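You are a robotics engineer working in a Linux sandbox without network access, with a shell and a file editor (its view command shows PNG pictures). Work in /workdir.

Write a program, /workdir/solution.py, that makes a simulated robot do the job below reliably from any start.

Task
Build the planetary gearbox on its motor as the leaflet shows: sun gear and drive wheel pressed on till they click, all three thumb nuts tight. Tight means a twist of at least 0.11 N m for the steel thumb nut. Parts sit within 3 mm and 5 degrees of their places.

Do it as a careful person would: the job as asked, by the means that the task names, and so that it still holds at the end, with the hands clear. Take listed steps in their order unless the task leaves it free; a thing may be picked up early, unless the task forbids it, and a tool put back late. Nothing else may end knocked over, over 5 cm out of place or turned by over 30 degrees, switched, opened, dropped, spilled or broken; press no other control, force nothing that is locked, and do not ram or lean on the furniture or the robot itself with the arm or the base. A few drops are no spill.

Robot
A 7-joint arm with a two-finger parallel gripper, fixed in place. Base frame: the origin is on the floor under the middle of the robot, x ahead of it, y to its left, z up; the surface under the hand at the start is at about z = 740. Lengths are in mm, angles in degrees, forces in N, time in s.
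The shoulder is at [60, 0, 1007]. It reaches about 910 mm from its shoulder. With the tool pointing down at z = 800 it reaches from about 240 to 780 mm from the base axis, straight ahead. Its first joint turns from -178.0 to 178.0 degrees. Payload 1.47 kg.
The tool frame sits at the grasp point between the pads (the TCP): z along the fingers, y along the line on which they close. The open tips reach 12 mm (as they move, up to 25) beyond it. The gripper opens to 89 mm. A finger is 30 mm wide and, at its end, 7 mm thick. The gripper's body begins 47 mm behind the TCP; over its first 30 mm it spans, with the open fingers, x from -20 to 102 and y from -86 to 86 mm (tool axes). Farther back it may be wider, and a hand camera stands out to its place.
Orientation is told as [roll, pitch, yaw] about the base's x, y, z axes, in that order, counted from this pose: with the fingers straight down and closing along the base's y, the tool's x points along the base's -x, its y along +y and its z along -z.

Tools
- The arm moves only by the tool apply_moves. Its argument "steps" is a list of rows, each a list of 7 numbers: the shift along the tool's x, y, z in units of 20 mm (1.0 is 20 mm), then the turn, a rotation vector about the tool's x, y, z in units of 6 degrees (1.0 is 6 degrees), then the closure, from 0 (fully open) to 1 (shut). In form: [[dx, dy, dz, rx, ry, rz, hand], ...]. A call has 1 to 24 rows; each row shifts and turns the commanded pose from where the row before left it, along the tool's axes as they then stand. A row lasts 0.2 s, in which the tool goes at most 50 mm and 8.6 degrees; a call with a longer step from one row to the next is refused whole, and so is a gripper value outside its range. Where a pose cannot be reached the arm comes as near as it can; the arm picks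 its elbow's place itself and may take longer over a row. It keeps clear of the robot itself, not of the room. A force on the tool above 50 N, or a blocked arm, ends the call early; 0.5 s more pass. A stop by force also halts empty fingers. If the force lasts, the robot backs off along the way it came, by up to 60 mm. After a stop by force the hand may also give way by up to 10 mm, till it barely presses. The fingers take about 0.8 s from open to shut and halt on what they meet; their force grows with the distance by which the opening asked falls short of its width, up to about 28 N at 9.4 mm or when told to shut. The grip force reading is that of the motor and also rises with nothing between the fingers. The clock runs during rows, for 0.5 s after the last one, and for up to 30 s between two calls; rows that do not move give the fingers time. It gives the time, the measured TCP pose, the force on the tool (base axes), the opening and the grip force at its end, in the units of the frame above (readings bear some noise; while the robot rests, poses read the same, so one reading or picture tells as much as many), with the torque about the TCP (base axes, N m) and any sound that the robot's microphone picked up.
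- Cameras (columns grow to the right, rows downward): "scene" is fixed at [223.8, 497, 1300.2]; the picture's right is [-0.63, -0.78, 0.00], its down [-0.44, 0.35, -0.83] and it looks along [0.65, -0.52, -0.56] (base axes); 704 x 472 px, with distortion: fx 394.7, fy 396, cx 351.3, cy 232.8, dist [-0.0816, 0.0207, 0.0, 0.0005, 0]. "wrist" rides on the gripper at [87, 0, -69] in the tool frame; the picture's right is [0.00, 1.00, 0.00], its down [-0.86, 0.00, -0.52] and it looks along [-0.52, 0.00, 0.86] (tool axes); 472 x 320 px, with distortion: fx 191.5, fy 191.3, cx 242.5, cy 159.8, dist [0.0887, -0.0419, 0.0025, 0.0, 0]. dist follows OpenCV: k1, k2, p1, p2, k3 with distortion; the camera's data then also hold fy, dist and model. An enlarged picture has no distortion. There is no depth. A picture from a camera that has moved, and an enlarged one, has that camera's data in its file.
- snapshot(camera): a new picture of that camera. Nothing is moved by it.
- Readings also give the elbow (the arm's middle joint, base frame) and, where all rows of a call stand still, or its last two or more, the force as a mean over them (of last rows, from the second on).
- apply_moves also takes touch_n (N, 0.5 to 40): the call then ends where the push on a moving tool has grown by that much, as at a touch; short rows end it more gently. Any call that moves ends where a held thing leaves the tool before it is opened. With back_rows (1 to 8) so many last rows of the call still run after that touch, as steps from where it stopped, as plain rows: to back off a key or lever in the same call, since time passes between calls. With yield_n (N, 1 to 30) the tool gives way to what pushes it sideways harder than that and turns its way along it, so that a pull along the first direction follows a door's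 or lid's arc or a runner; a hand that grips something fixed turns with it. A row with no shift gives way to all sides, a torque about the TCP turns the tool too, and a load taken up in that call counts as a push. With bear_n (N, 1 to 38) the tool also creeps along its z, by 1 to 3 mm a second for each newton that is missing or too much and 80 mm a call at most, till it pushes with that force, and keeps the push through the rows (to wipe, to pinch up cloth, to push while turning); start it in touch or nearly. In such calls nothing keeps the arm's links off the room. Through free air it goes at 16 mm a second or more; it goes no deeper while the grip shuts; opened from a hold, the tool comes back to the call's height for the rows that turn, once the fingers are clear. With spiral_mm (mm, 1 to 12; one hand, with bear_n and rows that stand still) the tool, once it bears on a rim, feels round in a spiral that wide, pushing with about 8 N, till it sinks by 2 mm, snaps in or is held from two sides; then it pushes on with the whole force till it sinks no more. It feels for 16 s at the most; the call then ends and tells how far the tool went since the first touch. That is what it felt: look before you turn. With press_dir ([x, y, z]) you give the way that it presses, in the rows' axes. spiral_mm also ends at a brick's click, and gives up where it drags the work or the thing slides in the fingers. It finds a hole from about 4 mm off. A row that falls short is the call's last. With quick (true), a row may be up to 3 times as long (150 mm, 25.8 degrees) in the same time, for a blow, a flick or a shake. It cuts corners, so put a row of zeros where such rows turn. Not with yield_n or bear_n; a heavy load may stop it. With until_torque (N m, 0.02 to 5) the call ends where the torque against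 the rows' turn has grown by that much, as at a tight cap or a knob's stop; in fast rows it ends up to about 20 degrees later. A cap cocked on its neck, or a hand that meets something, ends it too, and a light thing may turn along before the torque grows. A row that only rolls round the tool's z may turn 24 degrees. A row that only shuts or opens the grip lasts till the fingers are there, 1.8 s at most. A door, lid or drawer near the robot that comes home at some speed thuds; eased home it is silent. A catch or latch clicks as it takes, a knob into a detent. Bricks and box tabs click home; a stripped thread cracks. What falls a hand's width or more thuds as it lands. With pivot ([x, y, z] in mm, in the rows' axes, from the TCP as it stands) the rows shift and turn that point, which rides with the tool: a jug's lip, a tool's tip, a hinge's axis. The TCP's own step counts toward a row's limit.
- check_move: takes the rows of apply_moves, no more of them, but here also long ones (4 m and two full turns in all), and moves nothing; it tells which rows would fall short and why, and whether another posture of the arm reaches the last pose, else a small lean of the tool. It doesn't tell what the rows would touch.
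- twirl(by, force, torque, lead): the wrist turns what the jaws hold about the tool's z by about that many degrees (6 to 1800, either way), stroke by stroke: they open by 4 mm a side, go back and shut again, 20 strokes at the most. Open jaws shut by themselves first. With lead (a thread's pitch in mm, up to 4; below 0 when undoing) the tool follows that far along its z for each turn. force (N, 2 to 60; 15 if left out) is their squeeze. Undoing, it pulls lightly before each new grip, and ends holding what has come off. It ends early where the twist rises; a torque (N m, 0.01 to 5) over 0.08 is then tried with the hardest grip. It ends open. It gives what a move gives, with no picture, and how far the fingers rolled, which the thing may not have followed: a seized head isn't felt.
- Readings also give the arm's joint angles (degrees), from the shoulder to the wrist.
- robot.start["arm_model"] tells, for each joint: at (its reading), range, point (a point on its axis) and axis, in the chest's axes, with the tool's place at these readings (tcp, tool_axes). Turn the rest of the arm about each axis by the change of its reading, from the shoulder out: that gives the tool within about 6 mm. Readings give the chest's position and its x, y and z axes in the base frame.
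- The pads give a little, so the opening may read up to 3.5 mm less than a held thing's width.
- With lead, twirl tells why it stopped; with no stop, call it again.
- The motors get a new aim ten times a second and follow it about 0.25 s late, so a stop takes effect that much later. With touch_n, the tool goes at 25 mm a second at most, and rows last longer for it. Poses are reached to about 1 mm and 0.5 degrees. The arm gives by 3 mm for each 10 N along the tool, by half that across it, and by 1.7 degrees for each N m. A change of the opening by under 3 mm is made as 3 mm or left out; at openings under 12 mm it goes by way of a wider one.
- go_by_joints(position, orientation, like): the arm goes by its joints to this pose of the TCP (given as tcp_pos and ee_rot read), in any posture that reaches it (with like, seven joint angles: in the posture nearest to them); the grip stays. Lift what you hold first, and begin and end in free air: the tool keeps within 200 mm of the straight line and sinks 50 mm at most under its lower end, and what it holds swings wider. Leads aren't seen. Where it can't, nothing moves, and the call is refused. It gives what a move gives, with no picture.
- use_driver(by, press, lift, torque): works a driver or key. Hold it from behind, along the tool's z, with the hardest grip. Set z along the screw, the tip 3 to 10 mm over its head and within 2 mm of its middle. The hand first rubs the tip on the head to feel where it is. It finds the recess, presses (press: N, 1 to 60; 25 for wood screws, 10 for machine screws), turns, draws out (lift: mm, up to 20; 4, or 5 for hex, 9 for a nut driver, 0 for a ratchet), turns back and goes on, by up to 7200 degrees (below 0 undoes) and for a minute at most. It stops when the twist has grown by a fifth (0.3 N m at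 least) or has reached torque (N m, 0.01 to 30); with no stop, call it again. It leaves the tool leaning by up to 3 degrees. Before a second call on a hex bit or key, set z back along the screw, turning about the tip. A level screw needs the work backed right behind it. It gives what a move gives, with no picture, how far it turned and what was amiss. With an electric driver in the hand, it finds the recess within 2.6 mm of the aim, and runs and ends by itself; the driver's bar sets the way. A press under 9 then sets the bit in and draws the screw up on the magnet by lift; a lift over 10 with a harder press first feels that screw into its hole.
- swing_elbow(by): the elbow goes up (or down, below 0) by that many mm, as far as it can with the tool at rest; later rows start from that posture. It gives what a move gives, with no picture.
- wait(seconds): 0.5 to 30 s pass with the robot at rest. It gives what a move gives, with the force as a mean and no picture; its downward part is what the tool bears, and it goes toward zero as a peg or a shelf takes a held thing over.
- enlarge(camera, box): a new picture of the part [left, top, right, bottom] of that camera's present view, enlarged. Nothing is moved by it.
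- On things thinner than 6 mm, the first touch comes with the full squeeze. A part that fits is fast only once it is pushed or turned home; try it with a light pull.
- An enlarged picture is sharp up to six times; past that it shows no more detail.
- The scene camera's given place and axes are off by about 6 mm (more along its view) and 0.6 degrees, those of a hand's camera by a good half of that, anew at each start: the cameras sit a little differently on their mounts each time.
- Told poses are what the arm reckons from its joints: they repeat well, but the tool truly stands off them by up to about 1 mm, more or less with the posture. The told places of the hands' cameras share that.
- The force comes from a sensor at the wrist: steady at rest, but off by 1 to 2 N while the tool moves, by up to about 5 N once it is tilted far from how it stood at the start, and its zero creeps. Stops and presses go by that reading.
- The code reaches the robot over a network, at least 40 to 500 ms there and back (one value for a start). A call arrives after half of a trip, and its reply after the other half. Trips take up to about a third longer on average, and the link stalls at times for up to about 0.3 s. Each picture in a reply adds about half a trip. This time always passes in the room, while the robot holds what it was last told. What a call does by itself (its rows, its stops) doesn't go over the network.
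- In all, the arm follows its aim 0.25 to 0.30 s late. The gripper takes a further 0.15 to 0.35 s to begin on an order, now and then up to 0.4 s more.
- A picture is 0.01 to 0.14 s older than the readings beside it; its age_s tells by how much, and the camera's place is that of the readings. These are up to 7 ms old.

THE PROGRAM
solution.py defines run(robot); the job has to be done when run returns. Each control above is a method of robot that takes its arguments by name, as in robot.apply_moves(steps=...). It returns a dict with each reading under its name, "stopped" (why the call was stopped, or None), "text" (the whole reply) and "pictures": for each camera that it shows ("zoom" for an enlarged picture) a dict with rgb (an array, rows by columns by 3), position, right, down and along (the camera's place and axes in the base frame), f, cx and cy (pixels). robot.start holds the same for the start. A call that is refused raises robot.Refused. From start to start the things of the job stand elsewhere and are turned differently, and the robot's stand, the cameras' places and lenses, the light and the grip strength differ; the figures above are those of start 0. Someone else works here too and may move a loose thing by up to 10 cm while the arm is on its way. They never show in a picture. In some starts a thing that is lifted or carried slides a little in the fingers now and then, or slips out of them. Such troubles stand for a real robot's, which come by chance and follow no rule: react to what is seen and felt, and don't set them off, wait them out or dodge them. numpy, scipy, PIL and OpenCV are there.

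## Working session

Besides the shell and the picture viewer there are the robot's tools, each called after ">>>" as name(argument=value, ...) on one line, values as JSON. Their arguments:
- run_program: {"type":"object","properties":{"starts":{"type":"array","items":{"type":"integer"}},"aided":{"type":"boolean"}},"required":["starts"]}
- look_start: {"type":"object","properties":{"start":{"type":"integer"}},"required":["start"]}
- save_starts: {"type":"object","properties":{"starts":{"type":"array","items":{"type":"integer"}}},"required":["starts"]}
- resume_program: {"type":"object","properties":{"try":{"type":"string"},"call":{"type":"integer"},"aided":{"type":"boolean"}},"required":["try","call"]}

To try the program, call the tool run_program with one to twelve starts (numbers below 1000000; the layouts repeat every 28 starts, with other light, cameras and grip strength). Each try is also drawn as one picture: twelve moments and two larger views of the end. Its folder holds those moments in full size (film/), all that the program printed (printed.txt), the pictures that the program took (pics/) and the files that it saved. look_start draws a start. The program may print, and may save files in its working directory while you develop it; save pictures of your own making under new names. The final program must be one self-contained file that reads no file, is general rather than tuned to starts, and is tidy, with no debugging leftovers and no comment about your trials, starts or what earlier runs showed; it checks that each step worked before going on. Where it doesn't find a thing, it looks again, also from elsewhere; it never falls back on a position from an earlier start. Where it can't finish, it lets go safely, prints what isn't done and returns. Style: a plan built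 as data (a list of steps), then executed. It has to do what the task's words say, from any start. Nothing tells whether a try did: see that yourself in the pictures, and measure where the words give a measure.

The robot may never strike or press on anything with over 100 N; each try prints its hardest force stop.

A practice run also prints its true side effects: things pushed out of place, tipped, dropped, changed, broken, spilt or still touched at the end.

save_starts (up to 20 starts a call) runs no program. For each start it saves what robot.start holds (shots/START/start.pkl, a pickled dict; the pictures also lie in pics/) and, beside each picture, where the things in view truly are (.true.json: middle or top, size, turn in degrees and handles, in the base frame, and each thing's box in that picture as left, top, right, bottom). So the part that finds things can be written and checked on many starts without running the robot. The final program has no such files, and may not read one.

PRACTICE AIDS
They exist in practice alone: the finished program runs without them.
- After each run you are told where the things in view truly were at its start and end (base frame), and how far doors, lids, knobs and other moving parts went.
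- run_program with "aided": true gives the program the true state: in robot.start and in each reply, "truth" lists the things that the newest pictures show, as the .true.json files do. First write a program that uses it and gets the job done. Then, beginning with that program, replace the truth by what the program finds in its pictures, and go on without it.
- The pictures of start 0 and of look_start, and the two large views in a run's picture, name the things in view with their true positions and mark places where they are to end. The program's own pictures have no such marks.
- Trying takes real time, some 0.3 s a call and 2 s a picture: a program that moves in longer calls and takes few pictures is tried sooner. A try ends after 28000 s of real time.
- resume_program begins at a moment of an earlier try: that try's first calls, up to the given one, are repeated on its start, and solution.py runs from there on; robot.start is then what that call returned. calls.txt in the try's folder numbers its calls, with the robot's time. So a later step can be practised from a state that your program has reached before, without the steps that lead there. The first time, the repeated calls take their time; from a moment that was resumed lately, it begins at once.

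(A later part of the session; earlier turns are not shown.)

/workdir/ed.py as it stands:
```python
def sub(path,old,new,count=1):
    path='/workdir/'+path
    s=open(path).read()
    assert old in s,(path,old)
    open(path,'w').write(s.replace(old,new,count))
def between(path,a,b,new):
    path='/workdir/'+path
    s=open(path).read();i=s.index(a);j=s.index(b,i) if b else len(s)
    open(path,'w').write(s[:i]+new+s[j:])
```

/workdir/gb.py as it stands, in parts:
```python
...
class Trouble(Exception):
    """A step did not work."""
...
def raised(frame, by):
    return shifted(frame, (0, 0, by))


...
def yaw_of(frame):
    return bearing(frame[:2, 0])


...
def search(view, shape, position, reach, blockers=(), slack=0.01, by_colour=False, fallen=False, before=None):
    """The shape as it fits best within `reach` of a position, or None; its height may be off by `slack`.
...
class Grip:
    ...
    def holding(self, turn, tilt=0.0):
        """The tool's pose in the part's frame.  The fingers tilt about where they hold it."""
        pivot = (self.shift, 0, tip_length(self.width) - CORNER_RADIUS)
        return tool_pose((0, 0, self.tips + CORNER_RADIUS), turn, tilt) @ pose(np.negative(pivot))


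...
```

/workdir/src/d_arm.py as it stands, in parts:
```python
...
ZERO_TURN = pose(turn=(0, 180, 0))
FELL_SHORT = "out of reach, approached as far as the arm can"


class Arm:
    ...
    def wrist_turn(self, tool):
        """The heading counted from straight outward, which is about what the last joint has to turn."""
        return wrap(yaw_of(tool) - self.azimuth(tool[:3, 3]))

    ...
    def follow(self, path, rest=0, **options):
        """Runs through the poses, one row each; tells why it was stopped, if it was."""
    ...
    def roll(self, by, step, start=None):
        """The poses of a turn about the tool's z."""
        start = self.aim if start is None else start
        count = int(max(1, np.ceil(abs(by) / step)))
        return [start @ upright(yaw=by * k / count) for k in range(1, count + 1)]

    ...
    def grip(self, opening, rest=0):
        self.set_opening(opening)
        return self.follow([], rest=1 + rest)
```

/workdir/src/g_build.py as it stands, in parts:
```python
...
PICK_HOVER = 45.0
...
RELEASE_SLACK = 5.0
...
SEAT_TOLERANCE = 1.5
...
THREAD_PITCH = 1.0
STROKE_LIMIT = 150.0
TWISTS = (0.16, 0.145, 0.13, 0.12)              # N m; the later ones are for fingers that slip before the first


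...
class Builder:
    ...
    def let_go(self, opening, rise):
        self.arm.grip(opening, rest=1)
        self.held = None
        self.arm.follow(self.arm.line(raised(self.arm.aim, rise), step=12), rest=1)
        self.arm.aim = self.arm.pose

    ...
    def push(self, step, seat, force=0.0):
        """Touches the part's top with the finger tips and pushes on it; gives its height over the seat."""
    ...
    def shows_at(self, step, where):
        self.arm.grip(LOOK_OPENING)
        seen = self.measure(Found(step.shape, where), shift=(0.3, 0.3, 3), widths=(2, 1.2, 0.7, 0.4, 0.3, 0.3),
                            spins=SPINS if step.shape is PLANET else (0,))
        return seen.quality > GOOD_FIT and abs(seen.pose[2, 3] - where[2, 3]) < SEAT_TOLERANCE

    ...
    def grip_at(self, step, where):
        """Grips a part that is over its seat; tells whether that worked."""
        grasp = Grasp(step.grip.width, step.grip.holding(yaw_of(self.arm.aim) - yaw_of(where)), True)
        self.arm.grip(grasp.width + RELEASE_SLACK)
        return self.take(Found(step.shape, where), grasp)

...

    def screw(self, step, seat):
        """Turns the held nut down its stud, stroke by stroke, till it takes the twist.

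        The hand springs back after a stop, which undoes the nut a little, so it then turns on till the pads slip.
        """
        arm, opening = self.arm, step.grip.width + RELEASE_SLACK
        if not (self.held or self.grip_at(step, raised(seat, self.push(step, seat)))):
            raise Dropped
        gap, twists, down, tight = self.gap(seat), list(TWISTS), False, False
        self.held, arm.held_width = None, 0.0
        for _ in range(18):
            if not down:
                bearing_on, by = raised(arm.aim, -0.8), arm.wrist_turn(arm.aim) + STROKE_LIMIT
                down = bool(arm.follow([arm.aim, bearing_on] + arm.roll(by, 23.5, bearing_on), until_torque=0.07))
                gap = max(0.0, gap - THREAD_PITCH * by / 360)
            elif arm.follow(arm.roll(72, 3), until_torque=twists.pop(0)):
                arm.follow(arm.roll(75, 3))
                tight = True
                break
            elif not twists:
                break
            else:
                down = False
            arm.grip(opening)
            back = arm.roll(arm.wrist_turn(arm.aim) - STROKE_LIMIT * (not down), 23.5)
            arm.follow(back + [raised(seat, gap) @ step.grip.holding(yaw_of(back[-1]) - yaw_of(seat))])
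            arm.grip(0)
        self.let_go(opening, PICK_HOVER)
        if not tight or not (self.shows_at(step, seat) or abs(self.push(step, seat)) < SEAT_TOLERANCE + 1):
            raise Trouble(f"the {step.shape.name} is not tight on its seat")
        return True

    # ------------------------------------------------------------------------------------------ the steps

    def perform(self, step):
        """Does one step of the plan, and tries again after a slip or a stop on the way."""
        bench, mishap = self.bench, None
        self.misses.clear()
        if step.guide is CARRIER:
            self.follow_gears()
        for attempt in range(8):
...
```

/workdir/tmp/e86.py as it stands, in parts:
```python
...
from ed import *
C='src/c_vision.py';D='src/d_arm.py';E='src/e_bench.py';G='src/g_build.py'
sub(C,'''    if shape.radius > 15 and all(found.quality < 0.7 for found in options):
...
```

>>> run_program(starts=[255,262,222,172,181,235,165,253], aided=true)

```text
start 255: the program ran to its end; ended at 1578 s after 957 calls; force stops 0; side effects: none; picture: runs/033_start255/film.png
truly, at the start (base frame, mm): planet carrier middle [647.0, 120.0, 754.0], turned -177.0 degrees; planet gear middle [626.0, 5.0, 749.0], turned -73.0 degrees; planet gear middle [874.0, 186.0, 749.0], turned -57.0 degrees; planet gear middle [693.0, -165.0, 749.0], turned -153.0 degrees; ring gear middle [507.0, -73.0, 754.0], turned -178.0 degrees; output carrier middle [757.0, 52.0, 758.0], turned 94.0 degrees; gearbox cover middle [834.0, -92.0, 747.0], turned 2.0 degrees; output bearing middle [675.0, -228.0, 743.0], turned 18.0 degrees; sun gear middle [678.0, 65.0, 745.0], turned 34.0 degrees; steel thumb nut middle [581.0, -21.0, 748.0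], turned -9.0 degrees; steel thumb nut middle [815.0, 114.0, 748.0], turned -17.0 degrees; steel thumb nut middle [573.0, -93.0, 748.0], turned -120.0 degrees; filament drive wheel middle [672.0, -284.0, 749.0], turned 147.0 degrees
truly, at the end (base frame, mm): ring gear middle [694.0, -56.0, 802.0], turned 150.0 degrees; output carrier middle [697.0, -50.0, 828.0], turned 29.0 degrees; gearbox cover middle [693.0, -43.0, 824.0], turned 30.0 degrees; output bearing middle [697.0, -50.0, 829.0], turned 75.0 degrees; steel thumb nut middle [679.0, -19.0, 830.0], turned -64.0 degrees; steel thumb nut middle [679.0, -80.0, 830.0], turned -60.0 degrees; steel thumb nut middle [733.0, -50.0, 830.0], turned -128.0 degrees; filament drive wheel middle [697.0, -50.0, 842.0], turned 176.0 degrees
FORCE low planet carrier r 113
DROP planet carrier [('[-34 103 20]', 23)]
ATSEAT planet carrier None
FORCE low sun gear r 116
DROP sun gear [('[-19 114 5]', 0)]
SLID ring gear
FORCE high output bearing r 97
DROP output bearing [('[-4 -92 3]', 0)]
ATSEAT output bearing None
NUT g28 L-45 e15 A27 30 31 32 end32 True
NUT g27 L-45 e8 A20 23 24 25 end24 True
NUT g28 L-45 e7 A17 20 21 21 end21 True

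start 262: the program ran to its end; ended at 929 s after 595 calls; force stops 0; side effects: none; picture: runs/033_start262/film.png
truly, at the start (base frame, mm): planet carrier middle [710.0, 316.0, 754.0], turned -117.0 degrees; planet gear middle [577.0, -70.0, 749.0], turned 34.0 degrees; planet gear middle [716.0, 21.0, 749.0], turned 39.0 degrees; planet gear middle [520.0, -14.0, 749.0], turned 51.0 degrees; ring gear middle [474.0, 62.0, 754.0], turned -97.0 degrees; output carrier middle [469.0, 202.0, 758.0], turned -40.0 degrees; gearbox cover middle [404.0, -136.0, 747.0], turned -119.0 degrees; output bearing middle [691.0, -77.0, 743.0], turned -155.0 degrees; sun gear middle [473.0, -56.0, 745.0], turned 80.0 degrees; steel thumb nut middle [629.0, 315.0, 748.0], turned 51.0 degrees; steel thumb nut middle [667.0, 186.0, 748.0], turned -132.0 degrees; steel thumb nut middle [736.0, 210.0, 748.0], turned -74.0 degrees; filament drive wheel middle [564.0, -128.0, 749.0], turned -46.0 degrees
truly, at the end (base frame, mm): ring gear middle [604.0, 51.0, 802.0], turned -90.0 degrees; output carrier middle [597.0, 50.0, 828.0], turned -89.0 degrees; gearbox cover middle [605.0, 51.0, 824.0], turned -90.0 degrees; output bearing middle [597.0, 50.0, 829.0], turned -97.0 degrees; steel thumb nut middle [632.0, 50.0, 830.0], turned -3.0 degrees; steel thumb nut middle [579.0, 19.0, 830.0], turned -173.0 degrees; steel thumb nut middle [579.0, 81.0, 830.0], turned -130.0 degrees; filament drive wheel middle [597.0, 50.0, 842.0], turned -32.0 degrees; leaflet middle [908.0, 112.0, 873.0], turned -89.0 degrees
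FORCE high planet carrier r 40
DROP planet carrier [('[-29 70 14]', 0)]
ATSEAT planet carrier None
FORCE low sun gear r 163
DROP sun gear [('[-123 -106 5]', 0)]
FORCE low gearbox cover r 230
DROP gearbox cover [('[-140 -136 7]', 0)]
NUT g28 L-44 e-8 A6 10 10 11 end11 True
NUT g28 L-44 e-0 A11 15 15 16 end16 True
NUT g28 L-45 e18 A27 30 31 31 end31 True

start 222: the program ran to its end; ended at 870 s after 477 calls; force stops 0; side effects: none; picture: runs/033_start222/film.png
truly, at the start (base frame, mm): planet carrier middle [682.0, -46.0, 754.0], turned -152.0 degrees; planet gear middle [358.0, 55.0, 749.0], turned -140.0 degrees; planet gear middle [734.0, 56.0, 749.0], turned 101.0 degrees; planet gear middle [639.0, 233.0, 749.0], turned -147.0 degrees; ring gear middle [440.0, -166.0, 754.0], turned 12.0 degrees; output carrier middle [510.0, 17.0, 758.0], turned 121.0 degrees; gearbox cover middle [579.0, -245.0, 747.0], turned -144.0 degrees; output bearing middle [744.0, -91.0, 743.0], turned -14.0 degrees; sun gear middle [568.0, 110.0, 745.0], turned 9.0 degrees; steel thumb nut middle [599.0, 169.0, 748.0], turned 104.0 degrees; steel thumb nut middle [667.0, -203.0, 748.0], turned -171.0 degrees; steel thumb nut middle [411.0, 168.0, 748.0], turned -20.0 degrees; filament drive wheel middle [534.0, 71.0, 749.0], turned 88.0 degrees
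truly, at the end (base frame, mm): ring gear middle [593.0, 6.0, 802.0], turned 30.0 degrees; output carrier middle [597.0, 0.0, 828.0], turned 157.0 degrees; gearbox cover middle [605.0, 0.0, 824.0], turned -90.0 degrees; output bearing middle [597.0, 0.0, 829.0], turned 43.0 degrees; steel thumb nut middle [579.0, -31.0, 830.0], turned 66.0 degrees; steel thumb nut middle [579.0, 31.0, 830.0], turned -179.0 degrees; steel thumb nut middle [633.0, 0.0, 830.0], turned -71.0 degrees; filament drive wheel middle [597.0, 0.0, 842.0], turned 88.0 degrees; leaflet middle [896.0, 100.0, 873.0], turned -95.0 degrees
NUT g20 L-45 e9 a19 21 22 22 end22 True
NUT g20 L-45 e18 a25 28 29 30 end30 True
NUT g20 L-45 e16 a27 28 28 29 end29 True

start 172: the program ran to its end; ended at 1037 s after 525 calls; force stops 0; side effects: none; picture: runs/033_start172/film.png
truly, at the start (base frame, mm): planet carrier middle [730.0, 188.0, 754.0], turned -143.0 degrees; planet gear middle [481.0, 88.0, 749.0], turned 124.0 degrees; planet gear middle [702.0, 122.0, 749.0], turned 37.0 degrees; planet gear middle [594.0, 9.0, 749.0], turned -8.0 degrees; ring gear middle [371.0, 51.0, 754.0], turned 102.0 degrees; output carrier middle [520.0, -26.0, 758.0], turned 33.0 degrees; gearbox cover middle [710.0, 32.0, 747.0], turned -31.0 degrees; output bearing middle [623.0, -164.0, 743.0], turned -158.0 degrees; sun gear middle [491.0, 157.0, 745.0], turned 114.0 degrees; steel thumb nut middle [572.0, 276.0, 748.0], turned -128.0 degrees; steel thumb nut middle [470.0, 29.0, 748.0], turned -19.0 degrees; steel thumb nut middle [351.0, 273.0, 748.0], turned 57.0 degrees; filament drive wheel middle [492.0, -112.0, 749.0], turned 109.0 degrees
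truly, at the end (base frame, mm): ring gear middle [593.0, 157.0, 802.0], turned 30.0 degrees; output carrier middle [597.0, 150.0, 828.0], turned 26.0 degrees; gearbox cover middle [605.0, 150.0, 824.0], turned -90.0 degrees; output bearing middle [597.0, 150.0, 829.0], turned -129.0 degrees; steel thumb nut middle [579.0, 119.0, 830.0], turned -163.0 degrees; steel thumb nut middle [632.0, 150.0, 834.0], turned -138.0 degrees; steel thumb nut middle [579.0, 181.0, 832.0], turned -5.0 degrees; filament drive wheel middle [597.0, 150.0, 842.0], turned 131.0 degrees; leaflet middle [890.0, 73.0, 873.0], turned -90.0 degrees
FORCE high planet gear r 55
DROP planet gear [('[-68 -32 8]', 111)]
ATSEAT planet gear None
TURNED planet gear -72
FORCE low ring gear r 188
DROP ring gear [('[-193 -84 15]', 0)]
NUT g20 L-46 NOSTOP26 a170 -49 92 -128 end-128 False
NUT g20 L-45 NOSTOP26 a172 -47 94 -125 end-125 False
NUT g20 L-33 e1 A6 9 9 10 end10 True
FORCE low drive wheel r 226
DROP drive wheel [('[-69 -210 9]', 0)]

start 181: the program ran to its end; ended at 1036 s after 488 calls; force stops 0; side effects: none; picture: runs/033_start181/film.png
truly, at the start (base frame, mm): planet carrier middle [710.0, 188.0, 754.0], turned -152.0 degrees; planet gear middle [634.0, 325.0, 749.0], turned -127.0 degrees; planet gear middle [509.0, 141.0, 749.0], turned 81.0 degrees; planet gear middle [560.0, 145.0, 749.0], turned 142.0 degrees; ring gear middle [549.0, -58.0, 754.0], turned -144.0 degrees; output carrier middle [511.0, -191.0, 758.0], turned -147.0 degrees; gearbox cover middle [735.0, -84.0, 747.0], turned 169.0 degrees; output bearing middle [603.0, -212.0, 743.0], turned 6.0 degrees; sun gear middle [802.0, 188.0, 745.0], turned -110.0 degrees; steel thumb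 nut middle [597.0, 52.0, 748.0], turned 60.0 degrees; steel thumb nut middle [570.0, 192.0, 748.0], turned 71.0 degrees; steel thumb nut middle [736.0, 32.0, 748.0], turned -153.0 degrees; filament drive wheel middle [662.0, -21.0, 749.0], turned 108.0 degrees
truly, at the end (base frame, mm): ring gear middle [654.0, 101.0, 802.0], turned -90.0 degrees; output carrier middle [647.0, 100.0, 828.0], turned -89.0 degrees; gearbox cover middle [644.0, 94.0, 824.0], turned 150.0 degrees; output bearing middle [647.0, 100.0, 829.0], turned 35.0 degrees; steel thumb nut middle [629.0, 70.0, 830.0], turned -174.0 degrees; steel thumb nut middle [682.0, 100.0, 830.0], turned 50.0 degrees; steel thumb nut middle [629.0, 131.0, 830.0], turned 158.0 degrees; filament drive wheel middle [647.0, 100.0, 842.0], turned 123.0 degrees; leaflet middle [947.0, 86.0, 873.0], turned -94.0 degrees
ATSEAT planet gear [-0.1 -0.5 0.6] -2 q 0.85
NUT g21 L-39 e-0 A8 11 12 13 end13 True
NUT g21 L-45 e18 A28 29 30 31 end31 True
NUT g21 L-45 e18 a26 28 28 29 end29 True

start 235: the program ran to its end; ended at 1079 s after 593 calls; force stops 0; side effects: none; picture: runs/033_start235/film.png
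truly, at the start (base frame, mm): planet carrier middle [712.0, -155.0, 754.0], turned 78.0 degrees; planet gear middle [726.0, -58.0, 749.0], turned 58.0 degrees; planet gear middle [813.0, 15.0, 749.0], turned 18.0 degrees; planet gear middle [543.0, 197.0, 749.0], turned 49.0 degrees; ring gear middle [798.0, 216.0, 754.0], turned -150.0 degrees; output carrier middle [691.0, 206.0, 758.0], turned 105.0 degrees; gearbox cover middle [626.0, -216.0, 747.0], turned -176.0 degrees; output bearing middle [781.0, -157.0, 743.0], turned 80.0 degrees; sun gear middle [635.0, 213.0, 745.0], turned -9.0 degrees; steel thumb nut middle [717.0, 129.0, 748.0], turned -59.0 degrees; steel thumb nut middle [674.0, -75.0, 748.0], turned 137.0 degrees; steel thumb nut middle [859.0, 329.0, 748.0], turned -95.0 degrees; filament drive wheel middle [570.0, 9.0, 749.0], turned 160.0 degrees
truly, at the end (base frame, mm): ring gear middle [694.0, 44.0, 802.0], turned 150.0 degrees; output carrier middle [697.0, 50.0, 828.0], turned 149.0 degrees; gearbox cover middle [705.0, 50.0, 824.0], turned -90.0 degrees; output bearing middle [697.0, 50.0, 829.0], turned 94.0 degrees; steel thumb nut middle [679.0, 19.0, 830.0], turned -123.0 degrees; steel thumb nut middle [733.0, 50.0, 830.0], turned 116.0 degrees; steel thumb nut middle [679.0, 81.0, 830.0], turned 77.0 degrees; filament drive wheel middle [697.0, 50.0, 842.0], turned 122.0 degrees
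FORCE low planet gear r 213
DROP planet gear [('[-155 147 9]', 0)]
DROP planet gear [('[-122 139 8]', 110)]
TURNED planet gear -84
NUT g22 L-44 e16 A26 27 28 28 end28 True
NUT g22 L-45 NOSTOP27 a173 -46 95 -124 end-124 True
FORCE low steel thumb nut r 81
DROP steel thumb nut [('[20 79 8]', 0)]
NUT g22 L-45 e14 A24 26 27 28 end28 True
FORCE high drive wheel r 60
DROP drive wheel [('[-137 -16 9]', 0)]
ATSEAT drive wheel None

start 165: the program ran to its end; ended at 919 s after 504 calls; force stops 0; side effects: none; picture: runs/033_start165/film.png
truly, at the start (base frame, mm): planet carrier middle [690.0, 247.0, 754.0], turned -146.0 degrees; planet gear middle [759.0, 98.0, 749.0], turned 60.0 degrees; planet gear middle [607.0, 275.0, 749.0], turned 162.0 degrees; planet gear middle [515.0, 85.0, 749.0], turned 135.0 degrees; ring gear middle [504.0, -120.0, 754.0], turned 133.0 degrees; output carrier middle [713.0, -82.0, 758.0], turned 74.0 degrees; gearbox cover middle [673.0, -185.0, 747.0], turned 158.0 degrees; output bearing middle [582.0, -249.0, 743.0], turned 83.0 degrees; sun gear middle [659.0, -48.0, 745.0], turned 128.0 degrees; steel thumb nut middle [720.0, 121.0, 748.0], turned 173.0 degrees; steel thumb nut middle [556.0, 292.0, 748.0], turned 23.0 degrees; steel thumb nut middle [603.0, 18.0, 748.0], turned -115.0 degrees; filament drive wheel middle [468.0, -23.0, 749.0], turned 85.0 degrees
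truly, at the end (base frame, mm): ring gear middle [594.0, 94.0, 802.0], turned 150.0 degrees; output carrier middle [597.0, 100.0, 828.0], turned 149.0 degrees; gearbox cover middle [594.0, 94.0, 824.0], turned 150.0 degrees; output bearing middle [597.0, 100.0, 829.0], turned 129.0 degrees; steel thumb nut middle [579.0, 69.0, 831.0], turned -17.0 degrees; steel thumb nut middle [632.0, 100.0, 830.0], turned -14.0 degrees; steel thumb nut middle [579.0, 131.0, 830.0], turned -77.0 degrees; filament drive wheel middle [597.0, 100.0, 842.0], turned 100.0 degrees; leaflet middle [909.0, 118.0, 873.0], turned -92.0 degrees
NUT g22 L-45 e3 a10 11 12 13 end13 True
NUT g21 L-45 e6 A16 19 19 21 end21 True
NUT g22 L-45 NOSTOP27 a174 -45 95 -124 end-124 True

start 253: the program ran to its end; ended at 949 s after 484 calls; force stops 0; side effects: none; picture: runs/033_start253/film.png
truly, at the start (base frame, mm): planet carrier middle [384.0, 313.0, 754.0], turned 56.0 degrees; planet gear middle [724.0, 22.0, 749.0], turned 135.0 degrees; planet gear middle [641.0, 315.0, 749.0], turned -103.0 degrees; planet gear middle [696.0, 194.0, 749.0], turned -134.0 degrees; ring gear middle [524.0, 254.0, 754.0], turned -83.0 degrees; output carrier middle [442.0, -94.0, 758.0], turned -98.0 degrees; gearbox cover middle [635.0, -77.0, 747.0], turned 30.0 degrees; output bearing middle [418.0, 26.0, 743.0], turned 31.0 degrees; sun gear middle [507.0, 184.0, 745.0], turned 174.0 degrees; steel thumb nut middle [580.0, 8.0, 748.0], turned -132.0 degrees; steel thumb nut middle [570.0, 352.0, 748.0], turned 156.0 degrees; steel thumb nut middle [671.0, 112.0, 748.0], turned -79.0 degrees; filament drive wheel middle [684.0, -233.0, 749.0], turned -108.0 degrees
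truly, at the end (base frame, mm): ring gear middle [605.0, 101.0, 802.0], turned -90.0 degrees; output carrier middle [597.0, 101.0, 828.0], turned -90.0 degrees; gearbox cover middle [593.0, 107.0, 824.0], turned 30.0 degrees; output bearing middle [597.0, 101.0, 829.0], turned 49.0 degrees; steel thumb nut middle [632.0, 100.0, 830.0], turned -91.0 degrees; steel thumb nut middle [579.0, 131.0, 830.0], turned 118.0 degrees; steel thumb nut middle [579.0, 69.0, 830.0], turned -119.0 degrees; filament drive wheel middle [597.0, 101.0, 842.0], turned -47.0 degrees; leaflet middle [865.0, 54.0, 873.0], turned -89.0 degrees
NUT g26 L-45 e11 A20 24 24 25 end25 True
NUT g26 L-46 e10 A17 21 21 22 end22 True
NUT g26 L-45 NOSTOP15 a24 26 26 27 end27 True
```

```bash
cd /workdir && cat > tmp/e87.py <<'EOF'
import sys; sys.path.insert(0,'/workdir')
from ed import *
G='src/g_build.py'
between(G,'    def screw(self, step, seat):','    # ------------------------------------------------------------------------------------------ the steps','''    def screw(self, step, seat):
        """Turns the held nut down its stud, stroke by stroke, till it takes the twist.

        The hand springs back after a stop, which undoes the nut a little, so it then turns on till the pads slip.
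        """
        arm = self.arm
        if not (self.held or self.grip_at(step, raised(seat, self.push(step, seat)))):
            raise Dropped
        gap, twists, tight = self.gap(seat), list(TWISTS), False
        self.held, arm.held_width = None, 0.0
        for _ in range(22):
            bearing_on, by = raised(arm.aim, -0.8), arm.wrist_turn(arm.aim) + STROKE_LIMIT
            held_up = arm.follow([arm.aim, bearing_on] + arm.roll(by, STROKE_STEP, bearing_on), until_torque=0.07)
            gap = max(0.0, gap - THREAD_PITCH * by / 360)
            if held_up:
                self.grip_anew(step, raised(seat, gap), 0)
                tight = TWISTED in str(arm.follow(arm.roll(72, 3), until_torque=twists.pop(0)))
                if tight or not twists:
                    break
            else:
                twists = list(TWISTS)
            self.grip_anew(step, raised(seat, gap), STROKE_LIMIT)
        for _ in range(2 * tight):
            self.grip_anew(step, seat, 110)
            arm.follow(arm.roll(170, STROKE_STEP))
        self.let_go(step.grip.width + RELEASE_SLACK, PICK_HOVER)
        if not tight or not (self.shows_at(step, seat) or abs(self.push(step, seat)) < SEAT_TOLERANCE + 1):
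            raise Trouble(f"the {step.shape.name} is not tight on its seat")
        return True

    def grip_anew(self, step, where, wrist_turn):
        """Opens the fingers, turns the wrist back and grips the nut again."""
        arm = self.arm
        arm.grip(step.grip.width + RELEASE_SLACK)
        back = arm.roll(arm.wrist_turn(arm.aim) - wrist_turn, STROKE_STEP)
        arm.follow(back + [where @ step.grip.holding(yaw_of(back[-1]) - yaw_of(where))])
        arm.grip(0)

''')
sub(G,'''TWISTS = (0.16, 0.145, 0.13, 0.12)              # N m; the later ones are for fingers that slip before the first
''','''STROKE_STEP = 23.5
TWISTS = (0.16, 0.14, 0.125, 0.12, 0.115, 0.115)    # N m; the later ones are for fingers that slip before the first
''')
sub('src/d_arm.py','''FELL_SHORT = "out of reach, approached as far as the arm can"
''','''FELL_SHORT = "out of reach, approached as far as the arm can"
TWISTED = "the torque grew"
''')
EOF
python3 tmp/e87.py && ./build.sh && python3 - <<'EOF'
import glob,re,collections
C=collections.Counter();msgs=collections.Counter()
for f in glob.glob('/workdir/runs/0[23][0-9]_*/log.txt'):
    if '/03' in f and '/032' not in f: continue
    seq=''
    for l in open(f):
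        if l.startswith('STEP'):
            if seq: C[re.sub('^f+','',seq)]+=1
            seq=''
        m=re.search(r"until_torque': ([\d.]+)",l)
        if m:
            st='STOP' in l
            if st: msgs[re.sub(r'row \d+','',l.split('STOP')[1]).strip()[:80]]+=1
            seq+=('D' if st else 'f') if m.group(1)=='0.07' else ('T' if st else 'n')
print(C.most_common());print(msgs)
EOF
grep -h "torque grew" runs/033_start253/calls.txt runs/033_start253/log.txt | head -2 | cut -c1-300
```

```text
[('DT', 123), ('DnDT', 52), ('DnDnDT', 6), ('DnffffDT', 2), ('DnfDnDT', 1), ('DnDnfffDT', 1), ('DnfffDT', 1), ('DnffffffDT', 1), ('DnfffffDnDT', 1)]
Counter({': the torque grew by the amount asked': 471})
#270 t494 mv15 {'until_torque': 0.07} P[631.8 101.3 857.5] R[-0.4 0.2 127.9] F[-1.0 0.3 0.5] T[0.05 -0.06 -0.02] w16.8 g25.6 J3 -20 STOP row 13: the torque grew by the amount asked 
#280 t513 mv24 {'until_torque': 0.11} P[632.0 101.0 857.1] R[-0.2 -0.1 169.1] F[-0.3 0.8 -0.5] T[0.13 -0.05 -0.06] w16.8 g25.7 J3 -14 STOP row 21: the torque grew by the amount asked 
```

```bash
cd /workdir && cp gb.py solution.py && python3 - <<'EOF'
import ast,re
s=open('solution.py').read();t=ast.parse(s)
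names=set()
for n in ast.walk(t):
    if isinstance(n,(ast.FunctionDef,ast.ClassDef)): names.add(n.name)
    elif isinstance(n,ast.ImportFrom): names|={a.name for a in n.names}
for n in t.body:
    if isinstance(n,ast.Assign): names|={x.id for x in n.targets if isinstance(x,ast.Name)}
print([n for n in names if len(re.findall(r'\b'+n+r'\b',s))<2])
print(max(map(len,s.split('\n'))),len(s.split('\n')))
print(re.findall(r'.*(?:open\(|truth|pickle|trial|start \d|TODO|debug).*',s))
EOF
grep -n "#" solution.py | grep -v "# ----" | cut -c1-170 | sed -n 1,60p
```

```text
[]
134 1859
[]
115:FOOT_SIZE = (43.5, 47.5)    # half the sides of the plate on which the motor stands
128:    period: float           # the turn that maps it onto itself; 0 for a round part
129:    rims: list              # (radius, z) of the circles round its axis that show from above
130:    solids: list            # (x, y, inner radius, outer radius, bottom, top) of the tubes that hide things
131:    paint: tuple            # (name of the colour, radius, z) of a circle on which that colour shows
132:    outlines: list = field(default_factory=list)    # further edges, as rows of a point and the piece of edge round it
133:    posts: list = field(default_factory=list)       # (x, y, radius, bottom, top) of smooth cylinders
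134:    rests: tuple = ()       # the leans at which it may come to lie after a fall
135:    waist: float = 0.0      # the height at which it is gripped then
136:    underside: list = field(default_factory=list)   # edges that show only then
137:    barrels: list = field(default_factory=list)     # cylinders that show only then
138:    ribs: list = field(default_factory=list)        # edges that show well only when it lies on its side
139:    likeness: float = 0.02  # by how much it may seem to fit better the wrong way up
353:# The least and the most that a colour differs from the table's: brightness, red over green, green over blue.
533:    quality: float = 1.0    # the share of its visible outline that lies on edges of the picture
534:    extent: float = 0.0     # how much outline that is
536:    handled: bool = False   # whether the hand has laid it down like this
544:    points: np.ndarray      # on the shape's edges, in its own frame
545:    found: np.ndarray       # the pixels of the picture's edges next to them
546:    across: np.ndarray      # the directions in which these were sought
547:    strength: np.ndarray    # their contrast, from 0 to 1
548:    sharpness: np.ndarray   # pixels to the mm
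549:    weight: np.ndarray      # low where an edge runs along the line of sight
558:    blockers: list = field(default_factory=list)    # (shape, pose in the base frame) of what may hide it
776:        self.held_width = 0.0       # of the part in the fingers
920:LEAFLET_GAP = 150.0     # the least by which it stands behind the motor
935:        self.wood = None        # the warmth of the table's colour
936:        self.wanted = wanted    # the shapes of the motor and of the parts that are not on it yet
937:        self.things = []        # the motor and the loose parts
938:        self.built = []         # the parts that are on the motor
939:        self.places = []        # all places where a thing has lain
940:        self.mirages = []       # places where a closer look showed nothing
941:        self.falls = {}         # for each shape, where such a part last fell
1213:    width: float            # between the pads
1214:    tips: float             # the height of the finger tips over the part's underside
1215:    shift: float = 0.0      # where its axis lies along the tool's x
1216:    turns: tuple = (0.0,)   # the tool's headings that will do, in the part's frame
1227:    guide: Shape            # what is measured to find the seat
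1228:    seat: np.ndarray        # the part's place, round the guide's axis and over the motor's plate
1229:    entry: float            # the height over the seat at which it meets what it goes on
1230:    grip: Grip              # how it is held while it is put in
1231:    push: Grip              # how the finger tips push on its top
1232:    finish: str = "settle"  # the method of Builder that takes it home
1233:    stop: float = 0.0       # the height over the seat down to which it slides freely in the fingers
1264:TILTS = (-22, -11, 0, 12, 25, 38, 50, 62)       # those at which the hand stays clear of the table
1265:# Tilts of the hand with the part's place along its x: at the fingers' lower corner, then at the upper one.
1268:UNFIT = -100.0                                  # the merit of a pose that has no room
1269:RISKY = -20.0                                   # that of one which may meet something unseen
1270:SPINS = (0, -5, 5, -10, 10)                     # by which a part may have turned since it was seen
1277:TWISTS = (0.16, 0.14, 0.125, 0.12, 0.115, 0.115)    # N m; the later ones are for fingers that slip before the first
1284:    holding: np.ndarray     # the tool's pose in the part's frame
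1285:    direct: bool = False    # whether the part can be put in that way
1286:    swing: float = 0.0      # else, by how much the tool's tilt changes before it is set down again
1299:        self.held = None        # the part in the hand, with its pose in the tool's frame
1300:        self.misses = []        # the tool's poses at which a grasp failed
```

>>> run_program(starts=[265,266,267,268,269,270,271,272,273,274,275,276])

```text
start 265: the program ran to its end; ended at 960 s after 440 calls; force stops 0; side effects: none; picture: runs/034_start265/film.png
truly, at the start (base frame, mm): planet carrier middle [710.0, 188.0, 754.0], turned -152.0 degrees; planet gear middle [634.0, 325.0, 749.0], turned -127.0 degrees; planet gear middle [509.0, 141.0, 749.0], turned 81.0 degrees; planet gear middle [560.0, 145.0, 749.0], turned 142.0 degrees; ring gear middle [549.0, -58.0, 754.0], turned -144.0 degrees; output carrier middle [511.0, -191.0, 758.0], turned -147.0 degrees; gearbox cover middle [735.0, -84.0, 747.0], turned 169.0 degrees; output bearing middle [603.0, -212.0, 743.0], turned 6.0 degrees; sun gear middle [802.0, 188.0, 745.0], turned -110.0 degrees; steel thumb nut middle [597.0, 52.0, 748.0], turned 60.0 degrees; steel thumb nut middle [570.0, 192.0, 748.0], turned 71.0 degrees; steel thumb nut middle [736.0, 32.0, 748.0], turned -153.0 degrees; filament drive wheel middle [662.0, -21.0, 749.0], turned 108.0 degrees
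truly, at the end (base frame, mm): ring gear middle [655.0, 101.0, 802.0], turned -90.0 degrees; output carrier middle [647.0, 100.0, 828.0], turned -88.0 degrees; gearbox cover middle [643.0, 94.0, 824.0], turned 150.0 degrees; output bearing middle [647.0, 100.0, 829.0], turned 32.0 degrees; steel thumb nut middle [629.0, 70.0, 830.0], turned 180.0 degrees; steel thumb nut middle [682.0, 100.0, 830.0], turned 44.0 degrees; steel thumb nut middle [629.0, 131.0, 830.0], turned 152.0 degrees; filament drive wheel middle [647.0, 100.0, 842.0], turned 122.0 degrees; leaflet middle [947.0, 86.0, 873.0], turned -94.0 degrees
The output bearing seems to have slid, and is gripped anew.
The gearbox is built.

start 266: the program ran to its end; ended at 954 s after 444 calls; force stops 0; side effects: none; picture: runs/034_start266/film.png
truly, at the start (base frame, mm): planet carrier middle [526.0, 194.0, 754.0], turned -106.0 degrees; planet gear middle [768.0, 137.0, 749.0], turned 178.0 degrees; planet gear middle [423.0, 319.0, 749.0], turned -98.0 degrees; planet gear middle [400.0, 208.0, 749.0], turned 52.0 degrees; ring gear middle [623.0, 227.0, 754.0], turned -12.0 degrees; output carrier middle [532.0, -186.0, 758.0], turned -144.0 degrees; gearbox cover middle [483.0, 6.0, 747.0], turned -66.0 degrees; output bearing middle [679.0, 115.0, 743.0], turned 85.0 degrees; sun gear middle [518.0, 110.0, 745.0], turned 12.0 degrees; steel thumb nut middle [632.0, 316.0, 748.0], turned 146.0 degrees; steel thumb nut middle [711.0, 215.0, 748.0], turned 136.0 degrees; steel thumb nut middle [497.0, 323.0, 748.0], turned -67.0 degrees; filament drive wheel middle [685.0, -27.0, 749.0], turned -11.0 degrees
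truly, at the end (base frame, mm): ring gear middle [604.0, 101.0, 802.0], turned -90.0 degrees; output carrier middle [597.0, 100.0, 828.0], turned -88.0 degrees; gearbox cover middle [605.0, 101.0, 824.0], turned -90.0 degrees; output bearing middle [597.0, 100.0, 829.0], turned 54.0 degrees; steel thumb nut middle [632.0, 100.0, 830.0], turned 110.0 degrees; steel thumb nut middle [579.0, 69.0, 830.0], turned 67.0 degrees; steel thumb nut middle [579.0, 131.0, 830.0], turned -105.0 degrees; filament drive wheel middle [597.0, 100.0, 842.0], turned 49.0 degrees; leaflet middle [902.0, 99.0, 873.0], turned -89.0 degrees
The gearbox is built.

start 267: the program ran to its end; ended at 874 s after 526 calls; force stops 0; side effects: none; picture: runs/034_start267/film.png
truly, at the start (base frame, mm): planet carrier middle [339.0, -370.0, 754.0], turned 99.0 degrees; planet gear middle [234.0, -553.0, 749.0], turned -166.0 degrees; planet gear middle [112.0, -470.0, 749.0], turned 70.0 degrees; planet gear middle [244.0, -434.0, 749.0], turned -46.0 degrees; ring gear middle [144.0, -387.0, 754.0], turned -16.0 degrees; output carrier middle [29.0, -460.0, 758.0], turned 23.0 degrees; gearbox cover middle [21.0, -587.0, 747.0], turned -111.0 degrees; output bearing middle [-44.0, -499.0, 743.0], turned -93.0 degrees; sun gear middle [441.0, -670.0, 745.0], turned -92.0 degrees; steel thumb nut middle [432.0, -514.0, 748.0], turned 122.0 degrees; steel thumb nut middle [226.0, -626.0, 748.0], turned 32.0 degrees; steel thumb nut middle [69.0, -727.0, 748.0], turned -146.0 degrees; filament drive wheel middle [22.0, -381.0, 749.0], turned -119.0 degrees
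truly, at the end (base frame, mm): ring gear middle [156.0, -543.0, 802.0], turned -60.0 degrees; output carrier middle [150.0, -547.0, 828.0], turned 61.0 degrees; gearbox cover middle [156.0, -543.0, 824.0], turned -60.0 degrees; output bearing middle [150.0, -547.0, 829.0], turned -63.0 degrees; steel thumb nut middle [150.0, -583.0, 830.0], turned 84.0 degrees; steel thumb nut middle [181.0, -529.0, 830.0], turned -8.0 degrees; steel thumb nut middle [119.0, -529.0, 830.0], turned -128.0 degrees; filament drive wheel middle [150.0, -547.0, 842.0], turned -104.0 degrees; leaflet middle [137.0, -863.0, 873.0], turned -178.0 degrees
The sun gear was missed.
The gearbox is built.

start 268: the program ran to its end; ended at 899 s after 574 calls; force stops 0; side effects: none; picture: runs/034_start268/film.png
truly, at the start (base frame, mm): planet carrier middle [571.0, 232.0, 754.0], turned 125.0 degrees; planet gear middle [669.0, 37.0, 749.0], turned -38.0 degrees; planet gear middle [692.0, 79.0, 749.0], turned -21.0 degrees; planet gear middle [561.0, 292.0, 749.0], turned 154.0 degrees; ring gear middle [581.0, -126.0, 754.0], turned -108.0 degrees; output carrier middle [699.0, -331.0, 758.0], turned -44.0 degrees; gearbox cover middle [502.0, -3.0, 747.0], turned -136.0 degrees; output bearing middle [834.0, -218.0, 743.0], turned 102.0 degrees; sun gear middle [673.0, 257.0, 745.0], turned 77.0 degrees; steel thumb nut middle [501.0, 117.0, 748.0], turned -118.0 degrees; steel thumb nut middle [667.0, 121.0, 748.0], turned -100.0 degrees; steel thumb nut middle [686.0, -181.0, 748.0], turned 170.0 degrees; filament drive wheel middle [539.0, -230.0, 749.0], turned 82.0 degrees
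truly, at the end (base frame, mm): ring gear middle [605.0, 1.0, 802.0], turned -90.0 degrees; output carrier middle [597.0, 0.0, 828.0], turned 32.0 degrees; gearbox cover middle [593.0, -6.0, 824.0], turned 150.0 degrees; output bearing middle [597.0, 0.0, 829.0], turned 123.0 degrees; steel thumb nut middle [633.0, 0.0, 830.0], turned -153.0 degrees; steel thumb nut middle [579.0, -31.0, 830.0], turned -140.0 degrees; steel thumb nut middle [579.0, 31.0, 830.0], turned -166.0 degrees; filament drive wheel middle [597.0, 0.0, 842.0], turned 112.0 degrees; leaflet middle [904.0, 103.0, 873.0], turned -93.0 degrees
The planet gear seems to have slid, and is gripped anew.
The gearbox is built.

start 269: the program ran to its end; ended at 863 s after 450 calls; force stops 0; side effects: none; picture: runs/034_start269/film.png
truly, at the start (base frame, mm): planet carrier middle [684.0, 271.0, 754.0], turned 153.0 degrees; planet gear middle [733.0, 117.0, 749.0], turned -129.0 degrees; planet gear middle [556.0, 315.0, 749.0], turned 163.0 degrees; planet gear middle [517.0, 190.0, 749.0], turned -50.0 degrees; ring gear middle [404.0, -32.0, 754.0], turned 97.0 degrees; output carrier middle [794.0, -164.0, 758.0], turned 68.0 degrees; gearbox cover middle [690.0, -78.0, 747.0], turned 179.0 degrees; output bearing middle [670.0, 193.0, 743.0], turned -132.0 degrees; sun gear middle [708.0, 328.0, 745.0], turned -27.0 degrees; steel thumb nut middle [680.0, -11.0, 748.0], turned 138.0 degrees; steel thumb nut middle [817.0, 313.0, 748.0], turned 64.0 degrees; steel thumb nut middle [623.0, 230.0, 748.0], turned 172.0 degrees; filament drive wheel middle [518.0, -45.0, 749.0], turned -99.0 degrees; motor strap middle [607.0, -355.0, 744.0], turned -95.0 degrees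; lift motor middle [592.0, -435.0, 770.0], turned -84.0 degrees; shaft coupler middle [692.0, -335.0, 752.0], turned 90.0 degrees
truly, at the end (base frame, mm): ring gear middle [644.0, 94.0, 802.0], turned 150.0 degrees; output carrier middle [647.0, 100.0, 828.0], turned 29.0 degrees; gearbox cover middle [644.0, 94.0, 824.0], turned 150.0 degrees; output bearing middle [647.0, 100.0, 829.0], turned -131.0 degrees; steel thumb nut middle [629.0, 131.0, 830.0], turned 130.0 degrees; steel thumb nut middle [682.0, 100.0, 830.0], turned 41.0 degrees; steel thumb nut middle [629.0, 70.0, 830.0], turned 130.0 degrees; filament drive wheel middle [647.0, 100.0, 842.0], turned -85.0 degrees
The gearbox is built.

start 270: the program ran to its end; ended at 1091 s after 550 calls; force stops 0; side effects: none; picture: runs/034_start270/film.png
truly, at the start (base frame, mm): planet carrier middle [565.0, 30.0, 754.0], turned 95.0 degrees; planet gear middle [646.0, 304.0, 749.0], turned 109.0 degrees; planet gear middle [525.0, -52.0, 749.0], turned 175.0 degrees; planet gear middle [542.0, 127.0, 749.0], turned -70.0 degrees; ring gear middle [732.0, -233.0, 754.0], turned 14.0 degrees; output carrier middle [606.0, -239.0, 758.0], turned -66.0 degrees; gearbox cover middle [593.0, -354.0, 747.0], turned -168.0 degrees; output bearing middle [591.0, -121.0, 743.0], turned -56.0 degrees; sun gear middle [570.0, -36.0, 745.0], turned -89.0 degrees; steel thumb nut middle [744.0, -105.0, 748.0], turned 60.0 degrees; steel thumb nut middle [738.0, 89.0, 748.0], turned 54.0 degrees; steel thumb nut middle [805.0, 16.0, 748.0], turned 179.0 degrees; filament drive wheel middle [756.0, -62.0, 749.0], turned 120.0 degrees
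truly, at the end (base frame, mm): ring gear middle [643.0, -43.0, 802.0], turned 30.0 degrees; output carrier middle [647.0, -50.0, 828.0], turned -90.0 degrees; gearbox cover middle [655.0, -50.0, 824.0], turned -90.0 degrees; output bearing middle [647.0, -50.0, 829.0], turned 34.0 degrees; steel thumb nut middle [629.0, -81.0, 830.0], turned 5.0 degrees; steel thumb nut middle [629.0, -19.0, 830.0], turned -17.0 degrees; steel thumb nut middle [683.0, -50.0, 830.0], turned 153.0 degrees; filament drive wheel middle [647.0, -50.0, 842.0], turned 166.0 degrees; leaflet middle [949.0, 24.0, 873.0], turned -86.0 degrees
The steel thumb nut fell, and is looked for.
The steel thumb nut fell, and is looked for.
The gearbox is built.

start 271: the program ran to its end; ended at 986 s after 505 calls; force stops 0; side effects: none; picture: runs/034_start271/film.png
truly, at the start (base frame, mm): planet carrier middle [683.0, 215.0, 754.0], turned -150.0 degrees; planet gear middle [663.0, -62.0, 749.0], turned 26.0 degrees; planet gear middle [637.0, -19.0, 749.0], turned -120.0 degrees; planet gear middle [777.0, 315.0, 749.0], turned -138.0 degrees; ring gear middle [519.0, 46.0, 754.0], turned 115.0 degrees; output carrier middle [746.0, -142.0, 758.0], turned 35.0 degrees; gearbox cover middle [780.0, 27.0, 747.0], turned -162.0 degrees; output bearing middle [518.0, -149.0, 743.0], turned -43.0 degrees; sun gear middle [621.0, 374.0, 745.0], turned 62.0 degrees; steel thumb nut middle [719.0, 297.0, 748.0], turned 100.0 degrees; steel thumb nut middle [600.0, -78.0, 748.0], turned -91.0 degrees; steel thumb nut middle [770.0, 200.0, 748.0], turned 165.0 degrees; filament drive wheel middle [599.0, -152.0, 749.0], turned -37.0 degrees
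truly, at the end (base frame, mm): ring gear middle [644.0, 94.0, 802.0], turned 150.0 degrees; output carrier middle [647.0, 100.0, 828.0], turned 23.0 degrees; gearbox cover middle [644.0, 94.0, 824.0], turned 150.0 degrees; output bearing middle [647.0, 100.0, 829.0], turned -14.0 degrees; steel thumb nut middle [629.0, 70.0, 830.0], turned 46.0 degrees; steel thumb nut middle [682.0, 100.0, 830.0], turned -82.0 degrees; steel thumb nut middle [629.0, 131.0, 830.0], turned 115.0 degrees; filament drive wheel middle [647.0, 100.0, 842.0], turned -8.0 degrees
The gearbox is built.

start 272: the program ran to its end; ended at 1028 s after 467 calls; force stops 0; side effects: none; picture: runs/034_start272/film.png
truly, at the start (base frame, mm): planet carrier middle [740.0, 42.0, 754.0], turned -29.0 degrees; planet gear middle [789.0, -27.0, 749.0], turned -93.0 degrees; planet gear middle [858.0, 68.0, 749.0], turned -6.0 degrees; planet gear middle [624.0, -150.0, 749.0], turned -177.0 degrees; ring gear middle [807.0, -344.0, 754.0], turned -54.0 degrees; output carrier middle [675.0, -328.0, 758.0], turned 29.0 degrees; gearbox cover middle [519.0, -262.0, 747.0], turned 131.0 degrees; output bearing middle [722.0, -163.0, 743.0], turned -82.0 degrees; sun gear middle [843.0, -42.0, 745.0], turned -5.0 degrees; steel thumb nut middle [673.0, 133.0, 748.0], turned -122.0 degrees; steel thumb nut middle [771.0, 101.0, 748.0], turned -30.0 degrees; steel thumb nut middle [521.0, 2.0, 748.0], turned -132.0 degrees; filament drive wheel middle [663.0, -154.0, 749.0], turned 118.0 degrees
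truly, at the end (base frame, mm): ring gear middle [693.0, -43.0, 802.0], turned 30.0 degrees; output carrier middle [697.0, -50.0, 828.0], turned 33.0 degrees; gearbox cover middle [694.0, -56.0, 824.0], turned 150.0 degrees; output bearing middle [697.0, -50.0, 829.0], turned -68.0 degrees; steel thumb nut middle [733.0, -50.0, 830.0], turned -160.0 degrees; steel thumb nut middle [679.0, -80.0, 830.0], turned -62.0 degrees; steel thumb nut middle [679.0, -19.0, 830.0], turned -157.0 degrees; filament drive wheel middle [697.0, -50.0, 842.0], turned 103.0 degrees
The ring gear seems to have slid, and is gripped anew.
The gearbox is built.

start 273: the program ran to its end; ended at 844 s after 415 calls; force stops 0; side effects: none; picture: runs/034_start273/film.png
truly, at the start (base frame, mm): planet carrier middle [426.0, 116.0, 754.0], turned 12.0 degrees; planet gear middle [502.0, 360.0, 749.0], turned 87.0 degrees; planet gear middle [461.0, 249.0, 749.0], turned -164.0 degrees; planet gear middle [511.0, 290.0, 749.0], turned 39.0 degrees; ring gear middle [509.0, -252.0, 754.0], turned -80.0 degrees; output carrier middle [741.0, 88.0, 758.0], turned 23.0 degrees; gearbox cover middle [620.0, -106.0, 747.0], turned -2.0 degrees; output bearing middle [481.0, -36.0, 743.0], turned -50.0 degrees; sun gear middle [503.0, 52.0, 745.0], turned -174.0 degrees; steel thumb nut middle [761.0, -144.0, 748.0], turned -174.0 degrees; steel thumb nut middle [586.0, 238.0, 748.0], turned -38.0 degrees; steel thumb nut middle [572.0, -37.0, 748.0], turned -169.0 degrees; filament drive wheel middle [701.0, -228.0, 749.0], turned 11.0 degrees
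truly, at the end (base frame, mm): ring gear middle [605.0, 51.0, 802.0], turned -90.0 degrees; output carrier middle [597.0, 50.0, 828.0], turned 29.0 degrees; gearbox cover middle [593.0, 57.0, 824.0], turned 30.0 degrees; output bearing middle [597.0, 50.0, 829.0], turned -52.0 degrees; steel thumb nut middle [579.0, 19.0, 830.0], turned -156.0 degrees; steel thumb nut middle [579.0, 81.0, 830.0], turned -76.0 degrees; steel thumb nut middle [632.0, 50.0, 830.0], turned -130.0 degrees; filament drive wheel middle [597.0, 50.0, 842.0], turned 71.0 degrees; leaflet middle [899.0, 65.0, 873.0], turned -90.0 degrees
The gearbox is built.

start 274: the program ran to its end; ended at 1048 s after 472 calls; force stops 0; side effects: none; picture: runs/034_start274/film.png
truly, at the start (base frame, mm): planet carrier middle [661.0, -342.0, 754.0], turned 54.0 degrees; planet gear middle [460.0, -294.0, 749.0], turned -160.0 degrees; planet gear middle [551.0, -310.0, 749.0], turned -164.0 degrees; planet gear middle [407.0, -404.0, 749.0], turned -132.0 degrees; ring gear middle [355.0, -301.0, 754.0], turned -31.0 degrees; output carrier middle [300.0, -448.0, 758.0], turned -109.0 degrees; gearbox cover middle [494.0, -617.0, 747.0], turned -119.0 degrees; output bearing middle [330.0, -576.0, 743.0], turned -109.0 degrees; steel thumb nut middle [396.0, -609.0, 748.0], turned -18.0 degrees; steel thumb nut middle [589.0, -362.0, 748.0], turned -167.0 degrees; steel thumb nut middle [526.0, -343.0, 748.0], turned -123.0 degrees; filament drive wheel middle [616.0, -530.0, 749.0], turned -97.0 degrees
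truly, at the end (base frame, mm): ring gear middle [494.0, -415.0, 802.0], turned -15.0 degrees; output carrier middle [493.0, -422.0, 828.0], turned -136.0 degrees; gearbox cover middle [498.0, -427.0, 824.0], turned -135.0 degrees; output bearing middle [493.0, -422.0, 829.0], turned -97.0 degrees; steel thumb nut middle [458.0, -431.0, 830.0], turned -32.0 degrees; steel thumb nut middle [502.0, -388.0, 830.0], turned 154.0 degrees; steel thumb nut middle [518.0, -447.0, 830.0], turned 138.0 degrees; filament drive wheel middle [493.0, -422.0, 842.0], turned -141.0 degrees
The drive wheel fell, and is looked for.
The drive wheel fell, and is looked for.
The gearbox is built.

start 275: the program ran to its end; ended at 995 s after 462 calls; force stops 0; side effects: none; picture: runs/034_start275/film.png
truly, at the start (base frame, mm): planet carrier middle [600.0, 267.0, 754.0], turned -32.0 degrees; planet gear middle [755.0, 62.0, 749.0], turned 139.0 degrees; planet gear middle [547.0, 148.0, 749.0], turned -36.0 degrees; planet gear middle [649.0, -30.0, 749.0], turned 66.0 degrees; ring gear middle [535.0, 21.0, 754.0], turned -107.0 degrees; output carrier middle [715.0, -271.0, 758.0], turned 149.0 degrees; gearbox cover middle [736.0, -105.0, 747.0], turned -36.0 degrees; output bearing middle [591.0, -181.0, 743.0], turned 66.0 degrees; sun gear middle [654.0, 271.0, 745.0], turned -86.0 degrees; steel thumb nut middle [744.0, 197.0, 748.0], turned -31.0 degrees; steel thumb nut middle [615.0, 144.0, 748.0], turned -32.0 degrees; steel thumb nut middle [728.0, 324.0, 748.0], turned 173.0 degrees; filament drive wheel middle [541.0, -66.0, 749.0], turned 68.0 degrees
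truly, at the end (base frame, mm): ring gear middle [644.0, 43.0, 802.0], turned 150.0 degrees; output carrier middle [647.0, 50.0, 828.0], turned 150.0 degrees; gearbox cover middle [643.0, 56.0, 824.0], turned 30.0 degrees; output bearing middle [647.0, 50.0, 829.0], turned 80.0 degrees; steel thumb nut middle [629.0, 81.0, 830.0], turned -68.0 degrees; steel thumb nut middle [683.0, 50.0, 830.0], turned -22.0 degrees; steel thumb nut middle [629.0, 19.0, 830.0], turned 118.0 degrees; filament drive wheel middle [647.0, 50.0, 842.0], turned 83.0 degrees; leaflet middle [941.0, 11.0, 873.0], turned -90.0 degrees
The gearbox is built.

start 276: the program ran to its end; ended at 847 s after 451 calls; force stops 0; side effects: none; picture: runs/034_start276/film.png
truly, at the start (base frame, mm): planet carrier middle [623.0, 200.0, 754.0], turned -42.0 degrees; planet gear middle [622.0, 273.0, 749.0], turned 133.0 degrees; planet gear middle [571.0, 325.0, 749.0], turned 49.0 degrees; planet gear middle [500.0, 208.0, 749.0], turned -92.0 degrees; ring gear middle [562.0, -167.0, 754.0], turned -29.0 degrees; output carrier middle [484.0, 46.0, 758.0], turned 88.0 degrees; gearbox cover middle [583.0, -34.0, 747.0], turned 11.0 degrees; output bearing middle [491.0, 104.0, 743.0], turned 113.0 degrees; sun gear middle [719.0, 346.0, 745.0], turned 58.0 degrees; steel thumb nut middle [438.0, -43.0, 748.0], turned 160.0 degrees; steel thumb nut middle [407.0, 274.0, 748.0], turned -136.0 degrees; steel thumb nut middle [696.0, 284.0, 748.0], turned 171.0 degrees; filament drive wheel middle [694.0, 3.0, 749.0], turned -54.0 degrees
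truly, at the end (base frame, mm): ring gear middle [593.0, 107.0, 802.0], turned 30.0 degrees; output carrier middle [597.0, 100.0, 828.0], turned 31.0 degrees; gearbox cover middle [593.0, 107.0, 824.0], turned 30.0 degrees; output bearing middle [597.0, 100.0, 829.0], turned 83.0 degrees; steel thumb nut middle [579.0, 69.0, 830.0], turned 131.0 degrees; steel thumb nut middle [632.0, 100.0, 830.0], turned 169.0 degrees; steel thumb nut middle [579.0, 131.0, 830.0], turned 129.0 degrees; filament drive wheel middle [597.0, 100.0, 842.0], turned -100.0 degrees; leaflet middle [854.0, 101.0, 873.0], turned -90.0 degrees
The gearbox is built.
```

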